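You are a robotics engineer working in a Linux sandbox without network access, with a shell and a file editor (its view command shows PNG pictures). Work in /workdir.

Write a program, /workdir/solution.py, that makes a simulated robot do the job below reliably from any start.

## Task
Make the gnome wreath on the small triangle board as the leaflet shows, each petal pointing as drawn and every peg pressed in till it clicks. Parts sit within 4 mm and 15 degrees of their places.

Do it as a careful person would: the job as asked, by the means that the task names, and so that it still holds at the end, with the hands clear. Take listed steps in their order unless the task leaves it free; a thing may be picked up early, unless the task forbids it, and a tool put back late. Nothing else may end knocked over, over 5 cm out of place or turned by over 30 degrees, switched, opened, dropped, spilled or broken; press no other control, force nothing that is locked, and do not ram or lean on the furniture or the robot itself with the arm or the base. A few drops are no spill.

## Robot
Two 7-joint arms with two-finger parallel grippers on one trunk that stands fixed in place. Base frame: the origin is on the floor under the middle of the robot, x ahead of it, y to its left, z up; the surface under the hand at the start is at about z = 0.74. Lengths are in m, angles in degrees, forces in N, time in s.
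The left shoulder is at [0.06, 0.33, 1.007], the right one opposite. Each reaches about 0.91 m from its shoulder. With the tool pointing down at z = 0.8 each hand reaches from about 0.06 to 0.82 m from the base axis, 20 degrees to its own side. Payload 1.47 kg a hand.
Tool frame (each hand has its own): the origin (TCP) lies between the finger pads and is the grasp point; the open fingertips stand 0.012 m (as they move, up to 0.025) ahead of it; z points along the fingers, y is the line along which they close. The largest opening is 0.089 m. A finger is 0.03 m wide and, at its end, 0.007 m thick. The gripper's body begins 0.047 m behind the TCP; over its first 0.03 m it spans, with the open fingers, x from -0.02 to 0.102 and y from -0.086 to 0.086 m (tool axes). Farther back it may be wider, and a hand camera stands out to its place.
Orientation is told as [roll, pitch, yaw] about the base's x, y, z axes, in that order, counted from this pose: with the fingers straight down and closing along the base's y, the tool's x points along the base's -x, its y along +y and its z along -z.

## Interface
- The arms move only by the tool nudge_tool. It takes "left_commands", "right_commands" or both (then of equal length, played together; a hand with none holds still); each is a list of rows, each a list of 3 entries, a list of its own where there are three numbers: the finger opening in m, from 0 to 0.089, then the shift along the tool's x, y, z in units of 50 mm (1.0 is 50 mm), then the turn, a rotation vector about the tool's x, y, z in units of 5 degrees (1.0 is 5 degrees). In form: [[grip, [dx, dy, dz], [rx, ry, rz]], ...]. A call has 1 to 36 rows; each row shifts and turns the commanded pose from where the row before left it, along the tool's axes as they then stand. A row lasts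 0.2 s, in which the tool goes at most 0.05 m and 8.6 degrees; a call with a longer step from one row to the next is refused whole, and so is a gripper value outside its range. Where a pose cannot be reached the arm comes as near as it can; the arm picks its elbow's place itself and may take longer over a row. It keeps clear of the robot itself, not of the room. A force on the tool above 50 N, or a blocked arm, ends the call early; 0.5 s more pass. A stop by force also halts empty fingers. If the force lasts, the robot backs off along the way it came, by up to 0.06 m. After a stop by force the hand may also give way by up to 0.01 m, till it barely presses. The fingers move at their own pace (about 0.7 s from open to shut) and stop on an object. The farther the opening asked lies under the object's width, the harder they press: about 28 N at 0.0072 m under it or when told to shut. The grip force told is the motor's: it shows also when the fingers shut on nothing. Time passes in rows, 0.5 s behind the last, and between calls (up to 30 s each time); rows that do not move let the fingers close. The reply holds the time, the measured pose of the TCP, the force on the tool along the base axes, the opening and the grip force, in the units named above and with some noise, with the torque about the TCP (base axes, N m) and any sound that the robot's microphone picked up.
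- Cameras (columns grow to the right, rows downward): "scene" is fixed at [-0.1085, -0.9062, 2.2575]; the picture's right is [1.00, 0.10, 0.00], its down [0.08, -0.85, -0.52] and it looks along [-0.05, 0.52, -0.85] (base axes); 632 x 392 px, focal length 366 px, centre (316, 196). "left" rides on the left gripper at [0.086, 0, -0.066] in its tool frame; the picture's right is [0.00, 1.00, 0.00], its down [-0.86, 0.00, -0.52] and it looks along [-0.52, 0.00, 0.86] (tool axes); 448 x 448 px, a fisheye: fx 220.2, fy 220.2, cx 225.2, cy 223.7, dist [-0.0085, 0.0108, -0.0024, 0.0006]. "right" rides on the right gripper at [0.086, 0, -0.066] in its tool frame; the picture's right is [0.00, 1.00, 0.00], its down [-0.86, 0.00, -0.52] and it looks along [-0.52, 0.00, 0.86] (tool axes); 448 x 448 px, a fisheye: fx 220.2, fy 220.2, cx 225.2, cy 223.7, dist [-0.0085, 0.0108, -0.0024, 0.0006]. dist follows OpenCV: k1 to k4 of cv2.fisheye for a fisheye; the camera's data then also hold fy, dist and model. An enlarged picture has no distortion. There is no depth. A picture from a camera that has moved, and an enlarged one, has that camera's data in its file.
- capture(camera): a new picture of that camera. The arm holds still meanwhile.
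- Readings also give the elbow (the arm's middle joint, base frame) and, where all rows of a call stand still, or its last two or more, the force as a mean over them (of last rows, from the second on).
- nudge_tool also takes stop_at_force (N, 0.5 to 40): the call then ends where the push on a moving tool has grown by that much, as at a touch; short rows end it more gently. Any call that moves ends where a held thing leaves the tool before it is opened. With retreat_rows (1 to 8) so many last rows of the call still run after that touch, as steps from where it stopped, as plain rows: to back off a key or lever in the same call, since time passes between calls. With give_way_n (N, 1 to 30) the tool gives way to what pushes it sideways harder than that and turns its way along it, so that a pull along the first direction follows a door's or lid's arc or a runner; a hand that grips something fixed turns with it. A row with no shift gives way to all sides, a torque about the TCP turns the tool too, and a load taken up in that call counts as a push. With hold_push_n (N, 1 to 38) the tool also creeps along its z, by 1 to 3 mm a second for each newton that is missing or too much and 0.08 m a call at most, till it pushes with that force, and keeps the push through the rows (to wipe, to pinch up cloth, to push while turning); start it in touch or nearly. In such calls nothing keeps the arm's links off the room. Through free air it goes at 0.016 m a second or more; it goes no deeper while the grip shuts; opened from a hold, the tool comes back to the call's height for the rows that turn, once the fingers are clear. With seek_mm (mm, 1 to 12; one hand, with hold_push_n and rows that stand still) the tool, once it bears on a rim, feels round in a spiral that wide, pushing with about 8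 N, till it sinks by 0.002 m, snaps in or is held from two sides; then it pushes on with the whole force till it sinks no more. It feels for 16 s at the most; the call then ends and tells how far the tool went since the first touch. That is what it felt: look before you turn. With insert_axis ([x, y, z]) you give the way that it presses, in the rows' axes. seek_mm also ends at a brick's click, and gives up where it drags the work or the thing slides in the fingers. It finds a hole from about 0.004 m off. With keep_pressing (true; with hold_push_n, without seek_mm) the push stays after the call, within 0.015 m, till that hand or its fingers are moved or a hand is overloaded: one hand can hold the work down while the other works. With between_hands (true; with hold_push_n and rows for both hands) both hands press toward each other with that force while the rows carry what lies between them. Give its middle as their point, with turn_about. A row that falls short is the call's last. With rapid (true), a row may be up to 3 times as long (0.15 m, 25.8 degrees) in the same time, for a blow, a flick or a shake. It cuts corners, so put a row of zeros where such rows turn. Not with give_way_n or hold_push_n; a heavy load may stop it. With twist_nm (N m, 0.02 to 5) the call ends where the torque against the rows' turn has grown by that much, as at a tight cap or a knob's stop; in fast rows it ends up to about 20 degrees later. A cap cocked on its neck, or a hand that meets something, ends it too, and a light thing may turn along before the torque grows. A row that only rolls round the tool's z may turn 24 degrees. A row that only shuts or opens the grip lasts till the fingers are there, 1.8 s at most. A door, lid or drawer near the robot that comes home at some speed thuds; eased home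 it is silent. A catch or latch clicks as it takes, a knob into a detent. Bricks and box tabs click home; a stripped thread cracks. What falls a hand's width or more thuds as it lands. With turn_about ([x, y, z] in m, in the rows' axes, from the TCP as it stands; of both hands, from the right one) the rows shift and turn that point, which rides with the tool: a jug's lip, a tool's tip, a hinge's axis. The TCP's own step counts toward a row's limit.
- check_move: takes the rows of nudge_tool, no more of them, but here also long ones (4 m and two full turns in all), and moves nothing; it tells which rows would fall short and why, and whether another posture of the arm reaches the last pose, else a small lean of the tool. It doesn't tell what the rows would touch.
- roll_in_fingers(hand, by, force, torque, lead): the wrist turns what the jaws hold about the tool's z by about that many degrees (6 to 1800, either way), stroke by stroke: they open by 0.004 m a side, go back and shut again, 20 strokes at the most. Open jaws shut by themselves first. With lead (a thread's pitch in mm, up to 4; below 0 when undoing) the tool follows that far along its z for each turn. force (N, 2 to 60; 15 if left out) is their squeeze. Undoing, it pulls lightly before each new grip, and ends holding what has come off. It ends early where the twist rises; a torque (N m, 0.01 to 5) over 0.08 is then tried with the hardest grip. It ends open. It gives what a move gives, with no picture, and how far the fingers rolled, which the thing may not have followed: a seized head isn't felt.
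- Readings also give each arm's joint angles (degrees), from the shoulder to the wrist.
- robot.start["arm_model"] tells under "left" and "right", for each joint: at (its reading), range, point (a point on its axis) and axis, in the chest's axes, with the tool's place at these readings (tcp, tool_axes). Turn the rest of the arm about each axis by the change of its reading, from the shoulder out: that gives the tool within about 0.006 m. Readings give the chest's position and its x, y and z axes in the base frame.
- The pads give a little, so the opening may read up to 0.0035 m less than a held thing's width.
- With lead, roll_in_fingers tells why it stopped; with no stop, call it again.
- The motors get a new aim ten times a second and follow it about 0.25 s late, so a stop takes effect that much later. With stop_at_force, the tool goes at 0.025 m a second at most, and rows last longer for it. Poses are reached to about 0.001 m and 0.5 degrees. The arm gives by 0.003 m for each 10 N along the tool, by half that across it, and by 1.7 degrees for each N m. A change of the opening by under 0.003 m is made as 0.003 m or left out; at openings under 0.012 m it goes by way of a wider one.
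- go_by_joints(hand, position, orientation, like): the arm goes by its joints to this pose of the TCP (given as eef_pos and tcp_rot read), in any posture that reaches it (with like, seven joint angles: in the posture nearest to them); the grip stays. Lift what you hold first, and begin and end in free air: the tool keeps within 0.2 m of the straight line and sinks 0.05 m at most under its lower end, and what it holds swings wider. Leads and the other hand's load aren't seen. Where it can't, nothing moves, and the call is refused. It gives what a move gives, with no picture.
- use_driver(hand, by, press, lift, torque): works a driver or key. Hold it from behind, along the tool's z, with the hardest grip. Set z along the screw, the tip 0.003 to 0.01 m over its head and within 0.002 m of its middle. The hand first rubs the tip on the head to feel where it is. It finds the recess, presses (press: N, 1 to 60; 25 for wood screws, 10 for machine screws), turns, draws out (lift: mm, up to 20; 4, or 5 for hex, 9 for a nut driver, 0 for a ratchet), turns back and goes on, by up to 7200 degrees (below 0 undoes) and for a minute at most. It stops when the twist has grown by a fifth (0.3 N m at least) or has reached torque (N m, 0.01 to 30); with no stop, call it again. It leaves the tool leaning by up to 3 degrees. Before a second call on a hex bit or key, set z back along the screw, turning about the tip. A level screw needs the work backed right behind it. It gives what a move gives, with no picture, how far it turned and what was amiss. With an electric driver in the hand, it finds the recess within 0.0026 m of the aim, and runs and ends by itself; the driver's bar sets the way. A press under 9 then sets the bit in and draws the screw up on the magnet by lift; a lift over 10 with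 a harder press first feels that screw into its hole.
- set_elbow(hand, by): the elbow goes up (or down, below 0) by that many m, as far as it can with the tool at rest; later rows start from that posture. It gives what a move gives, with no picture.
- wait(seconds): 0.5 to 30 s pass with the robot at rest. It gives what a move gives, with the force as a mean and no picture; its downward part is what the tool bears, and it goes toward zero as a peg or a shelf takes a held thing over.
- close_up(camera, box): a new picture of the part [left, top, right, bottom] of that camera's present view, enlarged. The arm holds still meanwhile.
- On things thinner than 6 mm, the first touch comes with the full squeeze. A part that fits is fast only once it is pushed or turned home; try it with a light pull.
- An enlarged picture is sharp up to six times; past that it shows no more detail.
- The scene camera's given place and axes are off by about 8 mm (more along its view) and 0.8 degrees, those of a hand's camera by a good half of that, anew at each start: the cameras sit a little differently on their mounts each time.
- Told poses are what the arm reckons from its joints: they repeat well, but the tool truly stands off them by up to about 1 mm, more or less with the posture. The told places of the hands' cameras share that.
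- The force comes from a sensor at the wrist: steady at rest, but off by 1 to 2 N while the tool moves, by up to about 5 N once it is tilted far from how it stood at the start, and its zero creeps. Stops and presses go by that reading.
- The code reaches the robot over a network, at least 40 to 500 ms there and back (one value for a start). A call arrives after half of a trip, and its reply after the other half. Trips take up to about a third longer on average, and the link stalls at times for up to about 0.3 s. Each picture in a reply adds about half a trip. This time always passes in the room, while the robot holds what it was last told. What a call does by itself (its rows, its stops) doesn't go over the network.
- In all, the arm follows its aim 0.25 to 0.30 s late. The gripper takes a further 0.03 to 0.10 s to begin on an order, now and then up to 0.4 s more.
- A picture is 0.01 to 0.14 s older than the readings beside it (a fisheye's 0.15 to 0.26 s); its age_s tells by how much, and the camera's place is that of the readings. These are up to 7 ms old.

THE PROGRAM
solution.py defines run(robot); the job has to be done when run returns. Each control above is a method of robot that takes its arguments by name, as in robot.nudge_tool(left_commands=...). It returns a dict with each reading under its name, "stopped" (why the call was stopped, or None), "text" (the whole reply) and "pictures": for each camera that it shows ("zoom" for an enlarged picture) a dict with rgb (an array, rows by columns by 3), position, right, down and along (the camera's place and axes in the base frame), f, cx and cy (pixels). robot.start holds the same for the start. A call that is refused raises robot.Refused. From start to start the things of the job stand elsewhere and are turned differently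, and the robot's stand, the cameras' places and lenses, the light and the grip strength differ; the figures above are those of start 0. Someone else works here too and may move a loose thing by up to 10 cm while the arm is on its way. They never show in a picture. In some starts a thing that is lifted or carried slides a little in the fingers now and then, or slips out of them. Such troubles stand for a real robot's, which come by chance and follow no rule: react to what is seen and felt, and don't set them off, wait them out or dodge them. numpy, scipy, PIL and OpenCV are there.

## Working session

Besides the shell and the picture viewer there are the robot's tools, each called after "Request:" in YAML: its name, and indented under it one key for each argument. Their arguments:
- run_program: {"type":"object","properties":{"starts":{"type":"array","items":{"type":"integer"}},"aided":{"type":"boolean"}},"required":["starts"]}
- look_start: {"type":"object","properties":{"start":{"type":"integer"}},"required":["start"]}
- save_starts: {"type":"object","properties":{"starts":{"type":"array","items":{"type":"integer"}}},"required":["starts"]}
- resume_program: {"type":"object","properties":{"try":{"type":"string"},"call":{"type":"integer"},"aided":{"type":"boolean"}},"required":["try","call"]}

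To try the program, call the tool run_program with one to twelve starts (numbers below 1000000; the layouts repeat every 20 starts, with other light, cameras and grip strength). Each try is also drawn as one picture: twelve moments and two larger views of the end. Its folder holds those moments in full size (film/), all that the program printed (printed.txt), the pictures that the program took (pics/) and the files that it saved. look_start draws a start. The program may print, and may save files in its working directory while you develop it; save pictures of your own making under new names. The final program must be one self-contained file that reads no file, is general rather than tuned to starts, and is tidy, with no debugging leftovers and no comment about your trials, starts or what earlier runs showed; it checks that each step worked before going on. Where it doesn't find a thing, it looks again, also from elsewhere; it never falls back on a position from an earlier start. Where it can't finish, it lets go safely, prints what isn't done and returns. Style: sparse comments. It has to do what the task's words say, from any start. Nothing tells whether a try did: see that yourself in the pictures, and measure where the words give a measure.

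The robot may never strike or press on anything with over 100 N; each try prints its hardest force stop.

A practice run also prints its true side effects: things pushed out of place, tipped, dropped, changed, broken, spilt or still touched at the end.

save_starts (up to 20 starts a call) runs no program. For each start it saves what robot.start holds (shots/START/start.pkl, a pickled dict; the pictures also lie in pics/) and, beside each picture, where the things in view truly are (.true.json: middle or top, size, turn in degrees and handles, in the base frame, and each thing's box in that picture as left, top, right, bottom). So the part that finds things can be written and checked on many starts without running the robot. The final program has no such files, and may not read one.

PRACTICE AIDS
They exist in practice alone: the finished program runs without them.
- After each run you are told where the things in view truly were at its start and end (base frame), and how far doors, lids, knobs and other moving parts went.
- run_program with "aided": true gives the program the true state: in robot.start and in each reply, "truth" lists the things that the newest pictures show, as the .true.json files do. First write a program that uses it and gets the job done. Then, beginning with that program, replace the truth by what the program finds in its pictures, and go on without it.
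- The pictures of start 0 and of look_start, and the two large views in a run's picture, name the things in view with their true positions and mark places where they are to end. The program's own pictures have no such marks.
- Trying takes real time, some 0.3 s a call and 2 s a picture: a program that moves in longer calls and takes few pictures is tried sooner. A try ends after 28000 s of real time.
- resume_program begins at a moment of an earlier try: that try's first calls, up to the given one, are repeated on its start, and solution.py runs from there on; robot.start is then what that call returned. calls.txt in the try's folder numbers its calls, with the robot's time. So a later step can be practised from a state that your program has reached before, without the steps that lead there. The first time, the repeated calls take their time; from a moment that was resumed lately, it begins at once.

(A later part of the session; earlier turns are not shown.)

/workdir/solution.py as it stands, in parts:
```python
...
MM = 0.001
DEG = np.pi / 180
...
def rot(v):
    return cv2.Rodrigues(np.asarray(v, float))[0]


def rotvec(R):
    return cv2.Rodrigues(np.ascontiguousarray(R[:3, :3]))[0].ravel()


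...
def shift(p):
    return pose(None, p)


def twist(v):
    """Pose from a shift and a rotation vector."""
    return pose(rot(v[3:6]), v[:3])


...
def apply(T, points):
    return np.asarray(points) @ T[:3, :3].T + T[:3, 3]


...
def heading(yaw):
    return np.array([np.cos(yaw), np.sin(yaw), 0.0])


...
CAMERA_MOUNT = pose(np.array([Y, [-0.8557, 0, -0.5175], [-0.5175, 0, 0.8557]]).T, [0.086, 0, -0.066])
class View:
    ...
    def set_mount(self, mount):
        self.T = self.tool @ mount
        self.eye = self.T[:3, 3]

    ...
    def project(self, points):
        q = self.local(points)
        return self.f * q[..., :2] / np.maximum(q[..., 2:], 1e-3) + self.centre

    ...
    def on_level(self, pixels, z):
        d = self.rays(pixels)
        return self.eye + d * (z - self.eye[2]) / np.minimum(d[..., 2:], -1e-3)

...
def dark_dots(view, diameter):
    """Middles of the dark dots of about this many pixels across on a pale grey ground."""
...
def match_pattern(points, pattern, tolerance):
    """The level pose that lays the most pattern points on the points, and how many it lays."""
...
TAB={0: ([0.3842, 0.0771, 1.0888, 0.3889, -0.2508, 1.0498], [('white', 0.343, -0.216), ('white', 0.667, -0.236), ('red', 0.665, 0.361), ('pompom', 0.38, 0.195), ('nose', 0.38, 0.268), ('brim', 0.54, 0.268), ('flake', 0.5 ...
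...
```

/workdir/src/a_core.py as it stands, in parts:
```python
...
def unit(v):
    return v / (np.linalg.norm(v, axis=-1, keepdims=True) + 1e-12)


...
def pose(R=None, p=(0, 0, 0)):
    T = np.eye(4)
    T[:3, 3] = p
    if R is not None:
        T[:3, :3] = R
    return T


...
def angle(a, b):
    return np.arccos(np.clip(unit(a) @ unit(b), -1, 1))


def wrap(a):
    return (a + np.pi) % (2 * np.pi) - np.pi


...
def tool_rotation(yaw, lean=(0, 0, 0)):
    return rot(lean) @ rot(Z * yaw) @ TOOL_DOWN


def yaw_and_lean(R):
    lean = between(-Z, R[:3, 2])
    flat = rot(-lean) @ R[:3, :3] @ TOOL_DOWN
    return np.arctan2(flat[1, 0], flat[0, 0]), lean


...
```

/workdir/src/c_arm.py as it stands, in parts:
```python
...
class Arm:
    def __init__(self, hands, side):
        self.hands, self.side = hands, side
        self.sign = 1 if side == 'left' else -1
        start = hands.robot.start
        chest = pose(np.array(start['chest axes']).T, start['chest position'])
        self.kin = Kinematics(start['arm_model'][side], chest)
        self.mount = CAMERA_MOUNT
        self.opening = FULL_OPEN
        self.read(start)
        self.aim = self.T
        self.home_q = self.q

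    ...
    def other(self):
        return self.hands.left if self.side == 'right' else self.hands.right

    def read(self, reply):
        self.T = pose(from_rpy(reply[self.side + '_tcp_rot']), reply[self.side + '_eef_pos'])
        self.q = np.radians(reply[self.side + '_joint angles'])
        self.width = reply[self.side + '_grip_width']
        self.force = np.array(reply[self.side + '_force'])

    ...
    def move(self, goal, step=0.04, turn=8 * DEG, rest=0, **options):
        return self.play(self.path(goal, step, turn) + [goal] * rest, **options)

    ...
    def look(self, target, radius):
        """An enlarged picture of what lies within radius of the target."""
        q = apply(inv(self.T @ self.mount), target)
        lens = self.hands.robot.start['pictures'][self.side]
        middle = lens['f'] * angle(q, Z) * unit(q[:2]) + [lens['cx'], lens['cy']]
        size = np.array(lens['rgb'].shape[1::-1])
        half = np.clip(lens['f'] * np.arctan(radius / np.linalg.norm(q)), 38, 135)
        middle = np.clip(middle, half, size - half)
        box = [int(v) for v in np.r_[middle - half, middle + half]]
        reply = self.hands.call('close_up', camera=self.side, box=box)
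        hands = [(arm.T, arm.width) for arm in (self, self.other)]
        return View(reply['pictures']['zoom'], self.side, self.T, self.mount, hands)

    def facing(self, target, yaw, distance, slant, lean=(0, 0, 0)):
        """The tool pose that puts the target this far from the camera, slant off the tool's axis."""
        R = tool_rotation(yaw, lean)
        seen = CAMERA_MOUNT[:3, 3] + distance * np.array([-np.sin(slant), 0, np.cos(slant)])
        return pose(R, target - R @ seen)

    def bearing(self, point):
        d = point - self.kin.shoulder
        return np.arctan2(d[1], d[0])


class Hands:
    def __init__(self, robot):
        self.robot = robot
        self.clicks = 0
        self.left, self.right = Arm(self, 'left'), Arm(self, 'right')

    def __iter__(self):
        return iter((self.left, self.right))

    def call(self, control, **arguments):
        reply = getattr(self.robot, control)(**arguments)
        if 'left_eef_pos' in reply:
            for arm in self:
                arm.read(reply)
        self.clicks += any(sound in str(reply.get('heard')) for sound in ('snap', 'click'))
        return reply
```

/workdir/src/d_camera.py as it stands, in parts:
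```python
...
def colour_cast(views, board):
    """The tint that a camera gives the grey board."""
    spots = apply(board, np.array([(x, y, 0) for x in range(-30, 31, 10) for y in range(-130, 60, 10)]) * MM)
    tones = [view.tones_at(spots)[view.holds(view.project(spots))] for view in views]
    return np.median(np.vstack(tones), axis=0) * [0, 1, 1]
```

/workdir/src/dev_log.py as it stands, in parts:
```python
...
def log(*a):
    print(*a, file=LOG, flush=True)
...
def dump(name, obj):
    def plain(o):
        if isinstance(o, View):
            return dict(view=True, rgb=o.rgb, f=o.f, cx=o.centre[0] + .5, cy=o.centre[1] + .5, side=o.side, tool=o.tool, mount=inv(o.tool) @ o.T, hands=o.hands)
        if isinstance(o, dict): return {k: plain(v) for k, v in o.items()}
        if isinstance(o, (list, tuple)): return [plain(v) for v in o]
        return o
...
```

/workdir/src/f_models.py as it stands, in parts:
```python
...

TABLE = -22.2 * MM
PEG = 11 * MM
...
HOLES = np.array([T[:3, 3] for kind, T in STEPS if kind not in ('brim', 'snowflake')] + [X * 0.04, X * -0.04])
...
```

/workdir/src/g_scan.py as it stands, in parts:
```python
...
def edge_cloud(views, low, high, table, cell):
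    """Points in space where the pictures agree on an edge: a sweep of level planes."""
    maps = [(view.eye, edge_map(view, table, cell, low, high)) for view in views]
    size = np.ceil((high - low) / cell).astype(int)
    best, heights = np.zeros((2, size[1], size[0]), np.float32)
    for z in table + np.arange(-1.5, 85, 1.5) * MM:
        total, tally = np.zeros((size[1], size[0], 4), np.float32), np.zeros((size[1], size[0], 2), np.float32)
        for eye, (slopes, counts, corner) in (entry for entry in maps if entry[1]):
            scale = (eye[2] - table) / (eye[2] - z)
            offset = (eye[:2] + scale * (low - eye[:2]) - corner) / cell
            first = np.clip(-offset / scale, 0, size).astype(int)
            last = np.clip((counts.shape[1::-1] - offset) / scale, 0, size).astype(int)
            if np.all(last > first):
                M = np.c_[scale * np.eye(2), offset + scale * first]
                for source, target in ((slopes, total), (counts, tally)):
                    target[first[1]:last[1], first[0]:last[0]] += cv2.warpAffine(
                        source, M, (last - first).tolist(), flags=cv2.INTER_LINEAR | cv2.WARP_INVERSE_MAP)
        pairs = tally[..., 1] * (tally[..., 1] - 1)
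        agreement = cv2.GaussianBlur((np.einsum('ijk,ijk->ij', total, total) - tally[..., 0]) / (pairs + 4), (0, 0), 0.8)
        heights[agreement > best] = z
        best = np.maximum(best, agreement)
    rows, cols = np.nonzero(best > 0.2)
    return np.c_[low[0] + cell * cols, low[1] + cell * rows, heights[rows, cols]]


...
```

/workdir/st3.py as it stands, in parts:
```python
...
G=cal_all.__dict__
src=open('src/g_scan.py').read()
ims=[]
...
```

View /workdir/tmp/a.png

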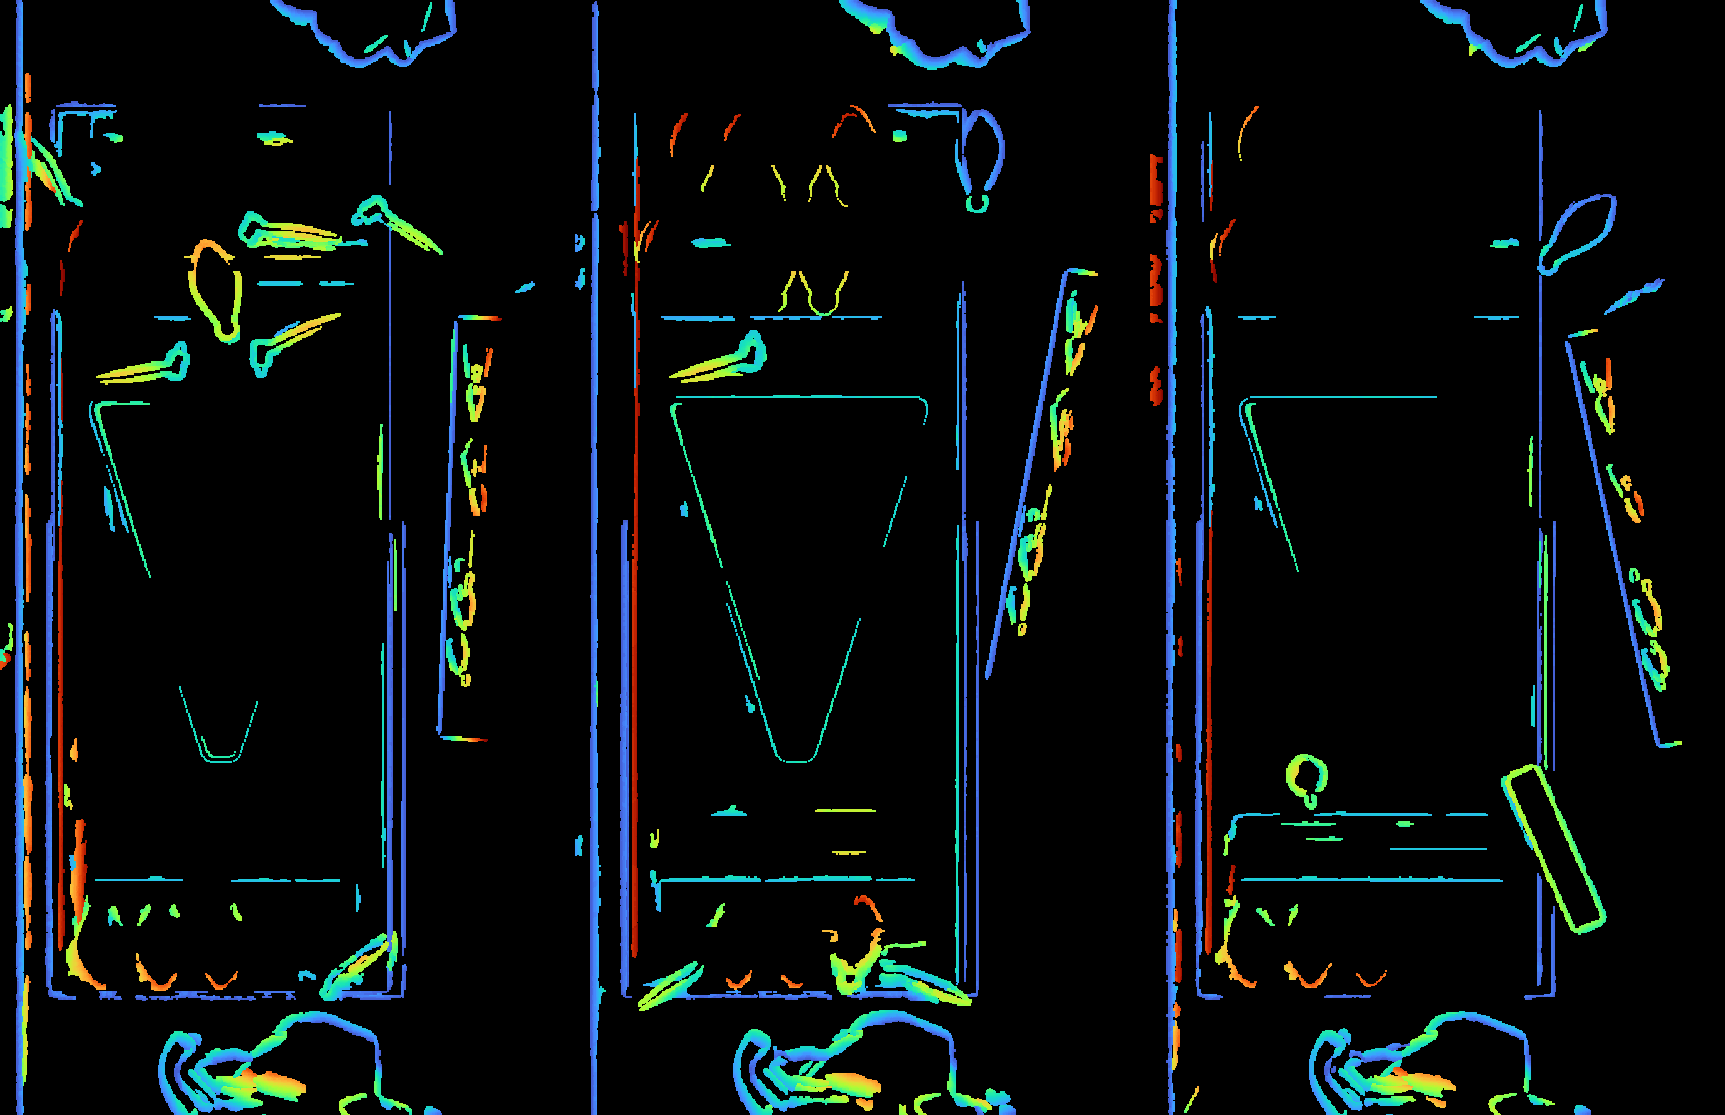

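```bash
cd /workdir && python - <<'EOF'
import pickle,numpy as np
d=pickle.load(open('shots/0/start.pkl','rb'));m=d['arm_model']['right'];print(m['range'],m['point'],m['axis'],m['at'])
p='src/c_arm.py';s=open(p).read()
a=s.index("        size = np.array(lens['rgb']");b=s.index("        reply = self.hands.call('close_up'")
s=s[:a]+'''        centre = np.array([lens['cx'], lens['cy']])
        half = np.clip(lens['f'] * np.arctan(radius / np.linalg.norm(q)), 38, 135)
        offset = unit(q[:2]) * min(lens['f'] * angle(q, Z), 180)
        while np.hypot(*(np.abs(offset) + half)) > 243 or np.abs(offset).max() + half > 218:
            offset, half = 0.99 * offset, max(0.97 * half, 38)
        box = [int(v) for v in np.r_[centre + offset - half, centre + offset + half]]
'''+s[b:]
s=s.replace("        middle = lens['f'] * angle(q, Z) * unit(q[:2]) + [lens['cx'], lens['cy']]\n","")
s=s.replace("self.T, self.mount, hands)","self.T, self.mount, hands, self.cast)")
s=s.replace("        self.mount = CAMERA_MOUNT\n","        self.mount, self.cast = CAMERA_MOUNT, np.zeros(3)\n")
s=s.replace('''    def bearing(self, point):
        d = point - self.kin.shoulder
        return np.arctan2(d[1], d[0])
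''','''    def bearing(self, point):
        d = point - self.kin.shoulder
        return np.arctan2(d[1], d[0])

    def upright(self, point, yaw):
        """The upright tool pose nearest to the point within easy reach."""
        out = (point - self.kin.shoulder) * [1, 1, 0]
        return pose(tool_rotation(yaw), point - out + unit(out) * np.clip(np.linalg.norm(out), 0.24, 0.665))

    def fly_over(self, eyes):
        """Pictures straight down from these places, at the yaw that reaches them best."""
        def poses(yaw):
            return [eye - tool_rotation(yaw) @ CAMERA_MOUNT[:3, 3] for eye in eyes]

        def strain(yaw):
            out = np.linalg.norm((poses(yaw) - self.kin.shoulder)[:, :2], axis=1)
            return max(0, out.max() - 0.62) + max(0, 0.28 - out.min()) + 0.01 * abs(wrap(yaw - yaw_and_lean(self.aim)[0]))

        yaw = min(self.sign * np.arange(0, 271, 30) * DEG, key=strain)
        views = []
        for point in poses(yaw):
            self.move(self.upright(point, yaw), rest=2)
            views.append(self.look((self.T @ self.mount)[:3, 3] - 0.3 * Z, 0.16))
        return views

    def circle(self, target, radius, count=5):
        """Pictures from all round the target, taken by rolling the tool above it."""
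        yaws = self.bearing(target) + self.sign * np.linspace(10, 280, count) * DEG
        views = []
        for yaw in yaws[::-1] if self.q[6] * self.sign * self.sign > 0 else yaws:
            self.move(self.upright(target + 0.14 * Z, yaw), rest=2)
            views.append(self.look(target, radius))
        return views

    def park(self):
        self.move(pose(tool_rotation(self.sign * 90 * DEG), [0.36, self.sign * 0.45, 1.05]))
''')
open(p,'w').write(s)
EOF
grep -h "nudge" runs/014_start19/log.txt | awk '{print $4, $9,$10,$11, $(NF-7),$(NF-6),$(NF-5),$(NF-4),$(NF-3),$(NF-2),$(NF-1)}' | awk 'NR%5==0'
```

```text
[[-175.0, 175.0], [-116.0, 118.0], [-175.0, 175.0], [-3.0, 181.0], [-175.0, 175.0], [-95.0, 178.0], [-175.0, 175.0]] [[0.06, -0.33, 0.0], [0.06, -0.33, 0.0], [0.0059, -0.5196, 0.2167], [0.0482, -0.5022, 0.2425], [0.3319, -0.3008, 0.2897], [0.3319, -0.3008, 0.2897], [0.389, -0.2508, 0.1926]] [[0.0, 0.0, 1.0], [-0.9617, 0.2741, 0.0], [-0.1845, -0.6473, 0.7396], [-0.5637, 0.6861, 0.4599], [0.7502, 0.6582, -0.0625], [-0.6595, 0.7517, -0.0005], [-0.0009, -0.0014, -1.0]] [74.09, -42.3, -43.1, 127.64, -27.46, 86.51, -138.68]
l [8.9, 23.5, 73.9] [40, 40, -29, 75, 42, 82, -104]
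l [0.0, 0.0, 150.0] [18, 40, -47, 69, 29, 81, -55]
l [-0.1, 0.0, 150.1] [83, 0, -48, 115, 0, 64, 6]
l [-0.2, 0.1, 120.0] [59, -48, -39, 145, -29, 77, -22]
l [0.1, -0.1, 149.9] [48, 16, -59, 117, 17, 54, -50]
l [0.0, 0.0, 150.0] [39, 38, -47, 88, 29, 66, -44]
l [-0.2, -0.1, 44.9] [42, -48, -43, 129, -30, 89, -124]
r [0.2, 0.2, 180.0] [49, 50, -59, 60, 41, 88, 1]
r [0.1, 0.1, 180.0] [78, 29, -88, 109, 30, 72, -20]
r [0.0, 0.1, 180.0] [116, 30, -130, 133, 24, 69, -27]
r [0.1, 0.0, -120.1] [141, 49, -122, 134, 40, 80, -60]
r [-0.1, 0.0, -90.0] [112, 16, -128, 140, 16, 51, -117]
r [-0.1, 0.1, -120.1] [120, -4, -123, 126, -4, 50, -59]
r [0.1, 0.1, 179.8] [135, -20, -129, 112, -18, 55, 14]
```

```bash
cd /workdir && python - <<'EOF'
p='src/c_arm.py';s=open(p).read()
s=s.replace("yaws = self.bearing(target) + self.sign * np.linspace(10, 280, count) * DEG","yaws = self.sign * np.linspace(10, 290, count) * DEG")
s=s.replace("if self.q[6] * self.sign * self.sign > 0 else","if self.q[6] > 0 else")
open(p,'w').write(s)
p='src/g_scan.py';s=open(p).read()
s=s.replace("np.nonzero(best > 0.2)","np.nonzero((best > 0.2) & (best > 0.8 * cv2.dilate(best, np.ones((3, 3), np.uint8))))")
open(p,'w').write(s)
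EOF
cat > src/h_setup.py <<'EOF'


# ---------------------------------------------------------------- getting one's bearings

class Setback(Exception):
    """A step that didn't work as meant."""


def holes_seen(view, board):
    return dark_dots(view, 6.5 * MM * view.f / np.linalg.norm(view.eye - board[:3, 3]))


def find_board(hands):
    """The board's rough pose, from the pattern of its holes."""
    for x, y in ((0.45, 0), (0.45, 0.18), (0.45, -0.18), (0.6, 0), (0.35, 0.1), (0.35, -0.1)):
        arm = hands.left if y >= 0 else hands.right
        guess = shift([x, y, TABLE_HEIGHT - TABLE])
        arm.other.park()
        arm.move(arm.facing(guess[:3, 3], arm.sign * 90 * DEG, 0.38, 20 * DEG), rest=2)
        view = arm.look(guess[:3, 3], 0.25)
        dots = holes_seen(view, guess)
        if len(dots) >= 10:
            board, count = max((match_pattern(view.on_level(dots, guess[2, 3] + rise), HOLES, 4 * MM)
                                for rise in (0, -0.015, 0.015)), key=lambda match: match[1])
            if count >= 12:
                return board
    raise Setback("the board isn't in sight")


def slanted_views(arm, target):
    away = heading(arm.bearing(target))
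    views = []
    for turn, lean in ((20, 0 * Z), (110, 25 * away), (110, -25 * away), (200, 30 * np.cross(away, Z))):
        arm.move(arm.facing(target, arm.bearing(target) + arm.sign * turn * DEG, 0.24, 15 * DEG, lean * DEG), rest=2)
        views.append(arm.look(target, 0.16))
    return views


def scan_side(arm, kit):
    """Pictures straight down over this arm's half of the table."""
    side = arm.sign * np.sign(kit[1, 1])
    views = []
    for lane, x in enumerate((0.21, 0.09, -0.03, -0.15)):
        eyes = [apply(kit, [x + 0.025 * (-1) ** k, side * (0.06 * (1 - lane % 2) + 0.12 * k), 0.29]) for k in range(5)]
        views += arm.fly_over(eyes[::-1] if lane % 2 else eyes)
    return views


def calibrate(arm, views, board):
    """Fits the camera's seat on the hand and its tint; returns the board's pose as this arm sees it."""
    dots = [holes_seen(view, board) for view in views]

    def level(x):
        return pose(rot(Z * x[9]), x[6:9])

    def misses(x, pairs):
        for view in views:
            view.set_mount(CAMERA_MOUNT @ twist(x))
        errors = [(view.project(apply(level(x), holes)) - pixels).ravel() for view, holes, pixels in pairs]
        return np.concatenate(errors + [x[:3] / 0.02, x[3:6] / 0.05])

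    x = np.r_[np.zeros(6), board[:3, 3], rotvec(board)[2]]
    for tolerance in (18, 10, 4, 2):
        pairs = []
        for view, pixels in zip(views, dots):
            miss, nearest = cKDTree(view.on_level(pixels, x[8])).query(apply(level(x), HOLES))
            pairs.append((view, HOLES[miss < tolerance * MM], pixels[nearest[miss < tolerance * MM]]))
        x = least_squares(misses, x, loss='soft_l1', f_scale=0.3, x_scale=1e-3, args=(pairs,)).x
        misses(x, pairs)
    if sum(len(holes) for _, holes, _ in pairs) < 40:
        raise Setback("too few of the board's holes are seen")
    arm.mount, arm.cast = CAMERA_MOUNT @ twist(x), colour_cast(views[:4], level(x))
    for view in views:
        view.cast = arm.cast
    return level(x)
EOF
sed -i 's/^TABLE = -22.2 \* MM/TABLE_HEIGHT = 0.74\nTABLE = -22.2 * MM/' src/f_models.py
sed -i "s/hands=o.hands)/hands=o.hands, cast=o.cast)/" src/dev_log.py
cat > src/dev_collect3.py <<'EOF'
def run(robot):
    H = Hands(robot); L, R = H
    key = np.array(robot.start['left_eef_pos'] + robot.start['right_eef_pos'])
    s = min(TAB, key=lambda s: np.abs(key - TAB[s][0]).sum())
    out = dict(layout=s, cal=[], survey=[], close=[], start=robot.start, boards=[])
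    B = find_board(H); log('board', B[:3, 3])
    for a in (L, R):
        a.other.park()
        cal = slanted_views(a, B[:3, 3]); sv = scan_side(a, B)
        b = calibrate(a, cal + sv, B); out['boards'].append(b); log(b[:3, 3], rotvec(b), a.cast)
        out['cal'] += cal; out['survey'] += sv
        for name, x, y in TAB[s][1]:
            if (name == 'white') != (a is R): continue
            P = np.array([x + 0.006, y - 0.007, 0.76])
            out['close'].append((name, P, a.circle(P, 0.11 if name == 'brim' else 0.08)))
    dump('data', out)
EOF
cat > build.sh <<'EOF'
#!/bin/bash
# usage: build.sh part...   (names in src/ without .py)
cd /workdir/src; cat $(for n in "$@"; do echo $n.py; done) > ../solution.py; cd ..; python -m py_compile solution.py
EOF
chmod +x build.sh; ./build.sh a_core b_shapes c_arm d_camera e_track f_models g_scan h_setup dev_log dev_tab dev_collect3
```

```text
(no output)
```

Request:
run_program:
  starts: [1,2,4,9,10,13,15,18,19]

```text
start 1: the program ran to its end; ended at 232 s after 131 calls; force stops 0; side effects: none; picture: runs/015_start1/film.png
truly, at the start (base frame, m): white peg petal middle [0.355, -0.3, 0.782], turned -90.0 degrees; white peg petal middle [0.409, -0.3, 0.782], turned -90.0 degrees; white peg petal middle [0.463, -0.3, 0.782], turned -90.0 degrees; white peg petal middle [0.517, -0.3, 0.782], turned -90.0 degrees; white peg petal middle [0.571, -0.3, 0.782], turned -90.0 degrees; white peg petal middle [0.694, -0.328, 0.743], turned -39.0 degrees; white peg petal middle [0.382, -0.407, 0.782], turned -90.0 degrees; white peg petal middle [0.436, -0.407, 0.782], turned -90.0 degrees; white peg petal middle [0.49, -0.407, 0.782], turned -90.0 degrees; white peg petal middle [0.544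, -0.407, 0.782], turned -90.0 degrees; white peg petal middle [0.598, -0.407, 0.782], turned -90.0 degrees; red peg petal middle [0.37, 0.37, 0.782], turned -90.0 degrees; red peg petal middle [0.43, 0.37, 0.782], turned -90.0 degrees; red peg petal middle [0.49, 0.37, 0.782], turned -90.0 degrees; red peg petal middle [0.55, 0.37, 0.782], turned -90.0 degrees; red peg petal middle [0.61, 0.37, 0.782], turned -90.0 degrees
truly, at the end (base frame, m): white peg petal middle [0.355, -0.3, 0.782], turned -90.0 degrees; white peg petal middle [0.409, -0.3, 0.782], turned -90.0 degrees; white peg petal middle [0.463, -0.3, 0.782], turned -90.0 degrees; white peg petal middle [0.517, -0.3, 0.782], turned -90.0 degrees; white peg petal middle [0.571, -0.3, 0.782], turned -90.0 degrees; white peg petal middle [0.694, -0.328, 0.743], turned -39.0 degrees; white peg petal middle [0.382, -0.407, 0.782], turned -90.0 degrees; white peg petal middle [0.436, -0.407, 0.782], turned -90.0 degrees; white peg petal middle [0.49, -0.407, 0.782], turned -90.0 degrees; white peg petal middle [0.544, -0.407, 0.782], turned -90.0 degrees; white peg petal middle [0.598, -0.407, 0.782], turned -90.0 degrees; red peg petal middle [0.37, 0.37, 0.782], turned -90.0 degrees; red peg petal middle [0.43, 0.37, 0.782], turned -90.0 degrees; red peg petal middle [0.49, 0.37, 0.782], turned -90.0 degrees; red peg petal middle [0.55, 0.37, 0.782], turned -90.0 degrees; red peg petal middle [0.61, 0.37, 0.782], turned -90.0 degrees

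start 2: the program ran to its end; ended at 203 s after 151 calls; force stops 0; side effects: none; picture: runs/015_start2/film.png
truly, at the start (base frame, m): white peg petal middle [0.305, -0.35, 0.782], turned -90.0 degrees; white peg petal middle [0.359, -0.35, 0.782], turned -90.0 degrees; white peg petal middle [0.413, -0.35, 0.782], turned -90.0 degrees; white peg petal middle [0.548, -0.258, 0.768], turned -2.0 degrees; white peg petal middle [0.462, -0.268, 0.768], turned 177.0 degrees; white peg petal middle [0.627, -0.342, 0.765], turned -176.0 degrees; white peg petal middle [0.332, -0.457, 0.782], turned -90.0 degrees; white peg petal middle [0.386, -0.457, 0.782], turned -90.0 degrees; white peg petal middle [0.44, -0.457, 0.782], turned -90.0 degrees; white peg petal middle [0.494, -0.457, 0.782], turned -90.0 degrees; white peg petal middle [0.548, -0.457, 0.782], turned -90.0 degrees; red peg petal middle [0.301, 0.374, 0.768], turned -46.0 degrees; red peg petal middle [0.38, 0.32, 0.782], turned -90.0 degrees; red peg petal middle [0.44, 0.32, 0.782], turned -90.0 degrees; red peg petal middle [0.5, 0.32, 0.782], turned -90.0 degrees; red peg petal middle [0.599, 0.335, 0.763], turned -132.0 degrees
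truly, at the end (base frame, m): white peg petal middle [0.305, -0.35, 0.782], turned -90.0 degrees; white peg petal middle [0.359, -0.35, 0.782], turned -90.0 degrees; white peg petal middle [0.413, -0.35, 0.782], turned -90.0 degrees; white peg petal middle [0.548, -0.258, 0.768], turned -2.0 degrees; white peg petal middle [0.462, -0.268, 0.768], turned 177.0 degrees; white peg petal middle [0.627, -0.342, 0.765], turned -176.0 degrees; white peg petal middle [0.332, -0.457, 0.782], turned -90.0 degrees; white peg petal middle [0.386, -0.457, 0.782], turned -90.0 degrees; white peg petal middle [0.44, -0.457, 0.782], turned -90.0 degrees; white peg petal middle [0.494, -0.457, 0.782], turned -90.0 degrees; white peg petal middle [0.548, -0.457, 0.782], turned -90.0 degrees; red peg petal middle [0.301, 0.374, 0.768], turned -46.0 degrees; red peg petal middle [0.38, 0.32, 0.782], turned -90.0 degrees; red peg petal middle [0.44, 0.32, 0.782], turned -90.0 degrees; red peg petal middle [0.5, 0.32, 0.782], turned -90.0 degrees; red peg petal middle [0.599, 0.335, 0.763], turned -132.0 degrees

start 4: the program ran to its end; ended at 203 s after 161 calls; force stops 0; side effects: none; picture: runs/015_start4/film.png
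truly, at the start (base frame, m): white peg petal middle [0.255, -0.3, 0.782], turned -90.0 degrees; white peg petal middle [0.309, -0.3, 0.782], turned -90.0 degrees; white peg petal middle [0.599, -0.399, 0.759], turned -114.0 degrees; white peg petal middle [0.417, -0.3, 0.782], turned -90.0 degrees; white peg petal middle [0.471, -0.3, 0.782], turned -90.0 degrees; white peg petal middle [0.579, -0.251, 0.761], turned 148.0 degrees; white peg petal middle [0.282, -0.407, 0.782], turned -90.0 degrees; white peg petal middle [0.336, -0.407, 0.782], turned -90.0 degrees; white peg petal middle [0.39, -0.407, 0.782], turned -90.0 degrees; white peg petal middle [0.444, -0.407, 0.782], turned -90.0 degrees; white peg petal middle [0.498, -0.407, 0.782], turned -90.0 degrees; red peg petal middle [0.27, 0.37, 0.782], turned -90.0 degrees; red peg petal middle [0.33, 0.37, 0.782], turned -90.0 degrees; red peg petal middle [0.39, 0.37, 0.782], turned -90.0 degrees; red peg petal middle [0.45, 0.37, 0.782], turned -90.0 degrees; red peg petal middle [0.581, 0.403, 0.757], turned 67.0 degrees
truly, at the end (base frame, m): white peg petal middle [0.255, -0.3, 0.782], turned -90.0 degrees; white peg petal middle [0.309, -0.3, 0.782], turned -90.0 degrees; white peg petal middle [0.599, -0.399, 0.759], turned -114.0 degrees; white peg petal middle [0.417, -0.3, 0.782], turned -90.0 degrees; white peg petal middle [0.471, -0.3, 0.782], turned -90.0 degrees; white peg petal middle [0.579, -0.251, 0.761], turned 148.0 degrees; white peg petal middle [0.282, -0.407, 0.782], turned -90.0 degrees; white peg petal middle [0.336, -0.407, 0.782], turned -90.0 degrees; white peg petal middle [0.39, -0.407, 0.782], turned -90.0 degrees; white peg petal middle [0.444, -0.407, 0.782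], turned -90.0 degrees; white peg petal middle [0.498, -0.407, 0.782], turned -90.0 degrees; red peg petal middle [0.27, 0.37, 0.782], turned -90.0 degrees; red peg petal middle [0.33, 0.37, 0.782], turned -90.0 degrees; red peg petal middle [0.39, 0.37, 0.782], turned -90.0 degrees; red peg petal middle [0.45, 0.37, 0.782], turned -90.0 degrees; red peg petal middle [0.581, 0.403, 0.757], turned 67.0 degrees

start 9: the program ran to its end; ended at 231 s after 152 calls; force stops 0; side effects: none; picture: runs/015_start9/film.png
truly, at the start (base frame, m): white peg petal middle [0.255, -0.35, 0.782], turned -90.0 degrees; white peg petal middle [0.307, -0.257, 0.768], turned -171.0 degrees; white peg petal middle [0.363, -0.35, 0.782], turned -90.0 degrees; white peg petal middle [0.417, -0.35, 0.782], turned -90.0 degrees; white peg petal middle [0.471, -0.35, 0.782], turned -90.0 degrees; white peg petal middle [0.525, -0.35, 0.782], turned -90.0 degrees; white peg petal middle [0.282, -0.457, 0.782], turned -90.0 degrees; white peg petal middle [0.336, -0.457, 0.782], turned -90.0 degrees; white peg petal middle [0.39, -0.457, 0.782], turned -90.0 degrees; white peg petal middle [0.444, -0.457, 0.782], turned -90.0 degrees; white peg petal middle [0.575, -0.451, 0.757], turned -81.0 degrees; red peg petal middle [0.281, 0.375, 0.768], turned -58.0 degrees; red peg petal middle [0.33, 0.32, 0.782], turned -90.0 degrees; red peg petal middle [0.39, 0.32, 0.782], turned -90.0 degrees; red peg petal middle [0.448, 0.33, 0.781], turned 98.0 degrees; red peg petal middle [0.52, 0.36, 0.768], turned 179.0 degrees
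truly, at the end (base frame, m): white peg petal middle [0.255, -0.35, 0.782], turned -90.0 degrees; white peg petal middle [0.307, -0.257, 0.768], turned -171.0 degrees; white peg petal middle [0.363, -0.35, 0.782], turned -90.0 degrees; white peg petal middle [0.417, -0.35, 0.782], turned -90.0 degrees; white peg petal middle [0.471, -0.35, 0.782], turned -90.0 degrees; white peg petal middle [0.525, -0.35, 0.782], turned -90.0 degrees; white peg petal middle [0.282, -0.457, 0.782], turned -90.0 degrees; white peg petal middle [0.336, -0.457, 0.782], turned -90.0 degrees; white peg petal middle [0.39, -0.457, 0.782], turned -90.0 degrees; white peg petal middle [0.444, -0.457, 0.782], turned -90.0 degrees; white peg petal middle [0.575, -0.451, 0.757], turned -81.0 degrees; red peg petal middle [0.281, 0.375, 0.768], turned -58.0 degrees; red peg petal middle [0.33, 0.32, 0.782], turned -90.0 degrees; red peg petal middle [0.39, 0.32, 0.782], turned -90.0 degrees; red peg petal middle [0.448, 0.33, 0.781], turned 98.0 degrees; red peg petal middle [0.52, 0.36, 0.768], turned 179.0 degrees

start 10: the program ran to its end; ended at 209 s after 152 calls; force stops 0; side effects: none; picture: runs/015_start10/film.png
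truly, at the start (base frame, m): white peg petal middle [0.255, -0.4, 0.782], turned -90.0 degrees; white peg petal middle [0.309, -0.4, 0.782], turned -90.0 degrees; white peg petal middle [0.363, -0.4, 0.782], turned -90.0 degrees; white peg petal middle [0.33, -0.311, 0.769], turned 164.0 degrees; white peg petal middle [0.471, -0.4, 0.782], turned -90.0 degrees; white peg petal middle [0.547, -0.33, 0.761], turned 143.0 degrees; white peg petal middle [0.282, -0.507, 0.782], turned -90.0 degrees; white peg petal middle [0.336, -0.507, 0.782], turned -90.0 degrees; white peg petal middle [0.39, -0.507, 0.782], turned -90.0 degrees; white peg petal middle [0.444, -0.507, 0.782], turned -90.0 degrees; white peg petal middle [0.555, -0.496, 0.768], turned -28.0 degrees; red peg petal middle [0.27, 0.27, 0.782], turned -90.0 degrees; red peg petal middle [0.33, 0.27, 0.782], turned -90.0 degrees; red peg petal middle [0.39, 0.27, 0.782], turned -90.0 degrees; red peg petal middle [0.45, 0.27, 0.782], turned -90.0 degrees; red peg petal middle [0.609, 0.261, 0.743], turned -113.0 degrees
truly, at the end (base frame, m): white peg petal middle [0.255, -0.4, 0.782], turned -90.0 degrees; white peg petal middle [0.309, -0.4, 0.782], turned -90.0 degrees; white peg petal middle [0.363, -0.4, 0.782], turned -90.0 degrees; white peg petal middle [0.33, -0.311, 0.769], turned 164.0 degrees; white peg petal middle [0.471, -0.4, 0.782], turned -90.0 degrees; white peg petal middle [0.547, -0.33, 0.761], turned 143.0 degrees; white peg petal middle [0.282, -0.507, 0.782], turned -90.0 degrees; white peg petal middle [0.336, -0.507, 0.782], turned -90.0 degrees; white peg petal middle [0.39, -0.507, 0.782], turned -90.0 degrees; white peg petal middle [0.444, -0.507, 0.782], turned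 -90.0 degrees; white peg petal middle [0.555, -0.496, 0.768], turned -28.0 degrees; red peg petal middle [0.27, 0.27, 0.782], turned -90.0 degrees; red peg petal middle [0.33, 0.27, 0.782], turned -90.0 degrees; red peg petal middle [0.39, 0.27, 0.782], turned -90.0 degrees; red peg petal middle [0.45, 0.27, 0.782], turned -90.0 degrees; red peg petal middle [0.609, 0.261, 0.743], turned -113.0 degrees

start 13: the program ran to its end; ended at 285 s after 163 calls; force stops 0; side effects: none; picture: runs/015_start13/film.png
truly, at the start (base frame, m): white peg petal middle [0.305, -0.2, 0.782], turned -90.0 degrees; white peg petal middle [0.359, -0.2, 0.782], turned -90.0 degrees; white peg petal middle [0.413, -0.2, 0.782], turned -90.0 degrees; white peg petal middle [0.621, -0.298, 0.761], turned -135.0 degrees; white peg petal middle [0.521, -0.2, 0.782], turned -90.0 degrees; white peg petal middle [0.634, -0.188, 0.761], turned 172.0 degrees; white peg petal middle [0.332, -0.307, 0.782], turned -90.0 degrees; white peg petal middle [0.386, -0.307, 0.782], turned -90.0 degrees; white peg petal middle [0.372, -0.112, 0.768], turned 175.0 degrees; white peg petal middle [0.494, -0.307, 0.782], turned -90.0 degrees; white peg petal middle [0.548, -0.307, 0.782], turned -90.0 degrees; red peg petal middle [0.275, 0.464, 0.759], turned 113.0 degrees; red peg petal middle [0.38, 0.47, 0.782], turned -90.0 degrees; red peg petal middle [0.44, 0.47, 0.782], turned -90.0 degrees; red peg petal middle [0.5, 0.47, 0.782], turned -90.0 degrees; red peg petal middle [0.614, 0.445, 0.754], turned 123.0 degrees
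truly, at the end (base frame, m): white peg petal middle [0.305, -0.2, 0.782], turned -90.0 degrees; white peg petal middle [0.359, -0.2, 0.782], turned -90.0 degrees; white peg petal middle [0.413, -0.2, 0.782], turned -90.0 degrees; white peg petal middle [0.621, -0.298, 0.761], turned -135.0 degrees; white peg petal middle [0.521, -0.2, 0.782], turned -90.0 degrees; white peg petal middle [0.634, -0.188, 0.761], turned 172.0 degrees; white peg petal middle [0.332, -0.307, 0.782], turned -90.0 degrees; white peg petal middle [0.386, -0.307, 0.782], turned -90.0 degrees; white peg petal middle [0.372, -0.112, 0.768], turned 175.0 degrees; white peg petal middle [0.494, -0.307, 0.782], turned -90.0 degrees; white peg petal middle [0.548, -0.307, 0.782], turned -90.0 degrees; red peg petal middle [0.275, 0.464, 0.759], turned 113.0 degrees; red peg petal middle [0.38, 0.47, 0.782], turned -90.0 degrees; red peg petal middle [0.44, 0.47, 0.782], turned -90.0 degrees; red peg petal middle [0.5, 0.47, 0.782], turned -90.0 degrees; red peg petal middle [0.614, 0.445, 0.754], turned 123.0 degrees

start 15: the program ran to its end; ended at 226 s after 171 calls; force stops 0; side effects: none; picture: runs/015_start15/film.png
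truly, at the start (base frame, m): white peg petal middle [0.305, -0.25, 0.782], turned -90.0 degrees; white peg petal middle [0.359, -0.25, 0.782], turned -90.0 degrees; white peg petal middle [0.358, -0.152, 0.768], turned -165.0 degrees; white peg petal middle [0.438, -0.221, 0.773], turned -103.0 degrees; white peg petal middle [0.516, -0.168, 0.768], turned 0.0 degrees; white peg petal middle [0.619, -0.278, 0.759], turned 57.0 degrees; white peg petal middle [0.262, -0.33, 0.763], turned -143.0 degrees; white peg petal middle [0.386, -0.357, 0.782], turned -90.0 degrees; white peg petal middle [0.44, -0.357, 0.782], turned -90.0 degrees; white peg petal middle [0.505, -0.273, 0.768], turned 32.0 degrees; white peg petal middle [0.548, -0.357, 0.782], turned -90.0 degrees; red peg petal middle [0.32, 0.42, 0.782], turned -90.0 degrees; red peg petal middle [0.38, 0.42, 0.782], turned -90.0 degrees; red peg petal middle [0.44, 0.42, 0.782], turned -90.0 degrees; red peg petal middle [0.5, 0.42, 0.782], turned -90.0 degrees; red peg petal middle [0.565, 0.444, 0.768], turned 119.0 degrees
truly, at the end (base frame, m): white peg petal middle [0.305, -0.25, 0.782], turned -90.0 degrees; white peg petal middle [0.359, -0.25, 0.782], turned -90.0 degrees; white peg petal middle [0.358, -0.152, 0.768], turned -165.0 degrees; white peg petal middle [0.438, -0.221, 0.773], turned -103.0 degrees; white peg petal middle [0.516, -0.168, 0.768], turned 0.0 degrees; white peg petal middle [0.619, -0.278, 0.759], turned 57.0 degrees; white peg petal middle [0.262, -0.33, 0.763], turned -143.0 degrees; white peg petal middle [0.386, -0.357, 0.782], turned -90.0 degrees; white peg petal middle [0.44, -0.357, 0.782], turned -90.0 degrees; white peg petal middle [0.505, -0.273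, 0.768], turned 32.0 degrees; white peg petal middle [0.548, -0.357, 0.782], turned -90.0 degrees; red peg petal middle [0.32, 0.42, 0.782], turned -90.0 degrees; red peg petal middle [0.38, 0.42, 0.782], turned -90.0 degrees; red peg petal middle [0.44, 0.42, 0.782], turned -90.0 degrees; red peg petal middle [0.5, 0.42, 0.782], turned -90.0 degrees; red peg petal middle [0.565, 0.444, 0.768], turned 119.0 degrees

start 18: the program ran to its end; ended at 238 s after 162 calls; force stops 0; side effects: none; picture: runs/015_start18/film.png
truly, at the start (base frame, m): white peg petal middle [0.255, -0.4, 0.782], turned -90.0 degrees; white peg petal middle [0.309, -0.4, 0.782], turned -90.0 degrees; white peg petal middle [0.363, -0.4, 0.782], turned -90.0 degrees; white peg petal middle [0.438, -0.32, 0.753], turned -27.0 degrees; white peg petal middle [0.343, -0.307, 0.768], turned 177.0 degrees; white peg petal middle [0.581, -0.465, 0.757], turned -101.0 degrees; white peg petal middle [0.282, -0.507, 0.782], turned -90.0 degrees; white peg petal middle [0.336, -0.507, 0.782], turned -90.0 degrees; white peg petal middle [0.39, -0.507, 0.782], turned -90.0 degrees; white peg petal middle [0.444, -0.507, 0.782], turned -90.0 degrees; white peg petal middle [0.498, -0.427, 0.753], turned 31.0 degrees; red peg petal middle [0.27, 0.27, 0.782], turned -90.0 degrees; red peg petal middle [0.33, 0.27, 0.782], turned -90.0 degrees; red peg petal middle [0.39, 0.27, 0.782], turned -90.0 degrees; red peg petal middle [0.45, 0.27, 0.782], turned -90.0 degrees; red peg petal middle [0.543, 0.271, 0.768], turned -111.0 degrees
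truly, at the end (base frame, m): white peg petal middle [0.255, -0.4, 0.782], turned -90.0 degrees; white peg petal middle [0.309, -0.4, 0.782], turned -90.0 degrees; white peg petal middle [0.363, -0.4, 0.782], turned -90.0 degrees; white peg petal middle [0.438, -0.32, 0.753], turned -27.0 degrees; white peg petal middle [0.343, -0.307, 0.768], turned 177.0 degrees; white peg petal middle [0.581, -0.465, 0.757], turned -101.0 degrees; white peg petal middle [0.282, -0.507, 0.782], turned -90.0 degrees; white peg petal middle [0.336, -0.507, 0.782], turned -90.0 degrees; white peg petal middle [0.39, -0.507, 0.782], turned -90.0 degrees; white peg petal middle [0.444, -0.507, 0.782], turned -90.0 degrees; white peg petal middle [0.498, -0.427, 0.753], turned 31.0 degrees; red peg petal middle [0.27, 0.27, 0.782], turned -90.0 degrees; red peg petal middle [0.33, 0.27, 0.782], turned -90.0 degrees; red peg petal middle [0.39, 0.27, 0.782], turned -90.0 degrees; red peg petal middle [0.45, 0.27, 0.782], turned -90.0 degrees; red peg petal middle [0.543, 0.271, 0.768], turned -111.0 degrees

start 19: the program ran to its end; ended at 193 s after 151 calls; force stops 0; side effects: none; picture: runs/015_start19/film.png
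truly, at the start (base frame, m): white peg petal middle [0.445, -0.259, 0.768], turned -178.0 degrees; white peg petal middle [0.459, -0.35, 0.782], turned -90.0 degrees; white peg petal middle [0.513, -0.35, 0.782], turned -90.0 degrees; white peg petal middle [0.567, -0.35, 0.782], turned -90.0 degrees; white peg petal middle [0.628, -0.252, 0.768], turned -167.0 degrees; white peg petal middle [0.716, -0.369, 0.76], turned 66.0 degrees; white peg petal middle [0.432, -0.457, 0.782], turned -90.0 degrees; white peg petal middle [0.486, -0.457, 0.782], turned -90.0 degrees; white peg petal middle [0.54, -0.457, 0.782], turned -90.0 degrees; white peg petal middle [0.594, -0.457, 0.782], turned -90.0 degrees; white peg petal middle [0.648, -0.457, 0.782], turned -90.0 degrees; red peg petal middle [0.42, 0.32, 0.782], turned -90.0 degrees; red peg petal middle [0.48, 0.32, 0.782], turned -90.0 degrees; red peg petal middle [0.54, 0.32, 0.782], turned -90.0 degrees; red peg petal middle [0.6, 0.32, 0.782], turned -90.0 degrees; red peg petal middle [0.674, 0.304, 0.771], turned 166.0 degrees
truly, at the end (base frame, m): white peg petal middle [0.445, -0.259, 0.768], turned -178.0 degrees; white peg petal middle [0.459, -0.35, 0.782], turned -90.0 degrees; white peg petal middle [0.513, -0.35, 0.782], turned -90.0 degrees; white peg petal middle [0.567, -0.35, 0.782], turned -90.0 degrees; white peg petal middle [0.628, -0.252, 0.768], turned -167.0 degrees; white peg petal middle [0.716, -0.369, 0.76], turned 66.0 degrees; white peg petal middle [0.432, -0.457, 0.782], turned -90.0 degrees; white peg petal middle [0.486, -0.457, 0.782], turned -90.0 degrees; white peg petal middle [0.54, -0.457, 0.782], turned -90.0 degrees; white peg petal middle [0.594, -0.457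, 0.782], turned -90.0 degrees; white peg petal middle [0.648, -0.457, 0.782], turned -90.0 degrees; red peg petal middle [0.42, 0.32, 0.782], turned -90.0 degrees; red peg petal middle [0.48, 0.32, 0.782], turned -90.0 degrees; red peg petal middle [0.54, 0.32, 0.782], turned -90.0 degrees; red peg petal middle [0.6, 0.32, 0.782], turned -90.0 degrees; red peg petal middle [0.674, 0.304, 0.771], turned 166.0 degrees
```

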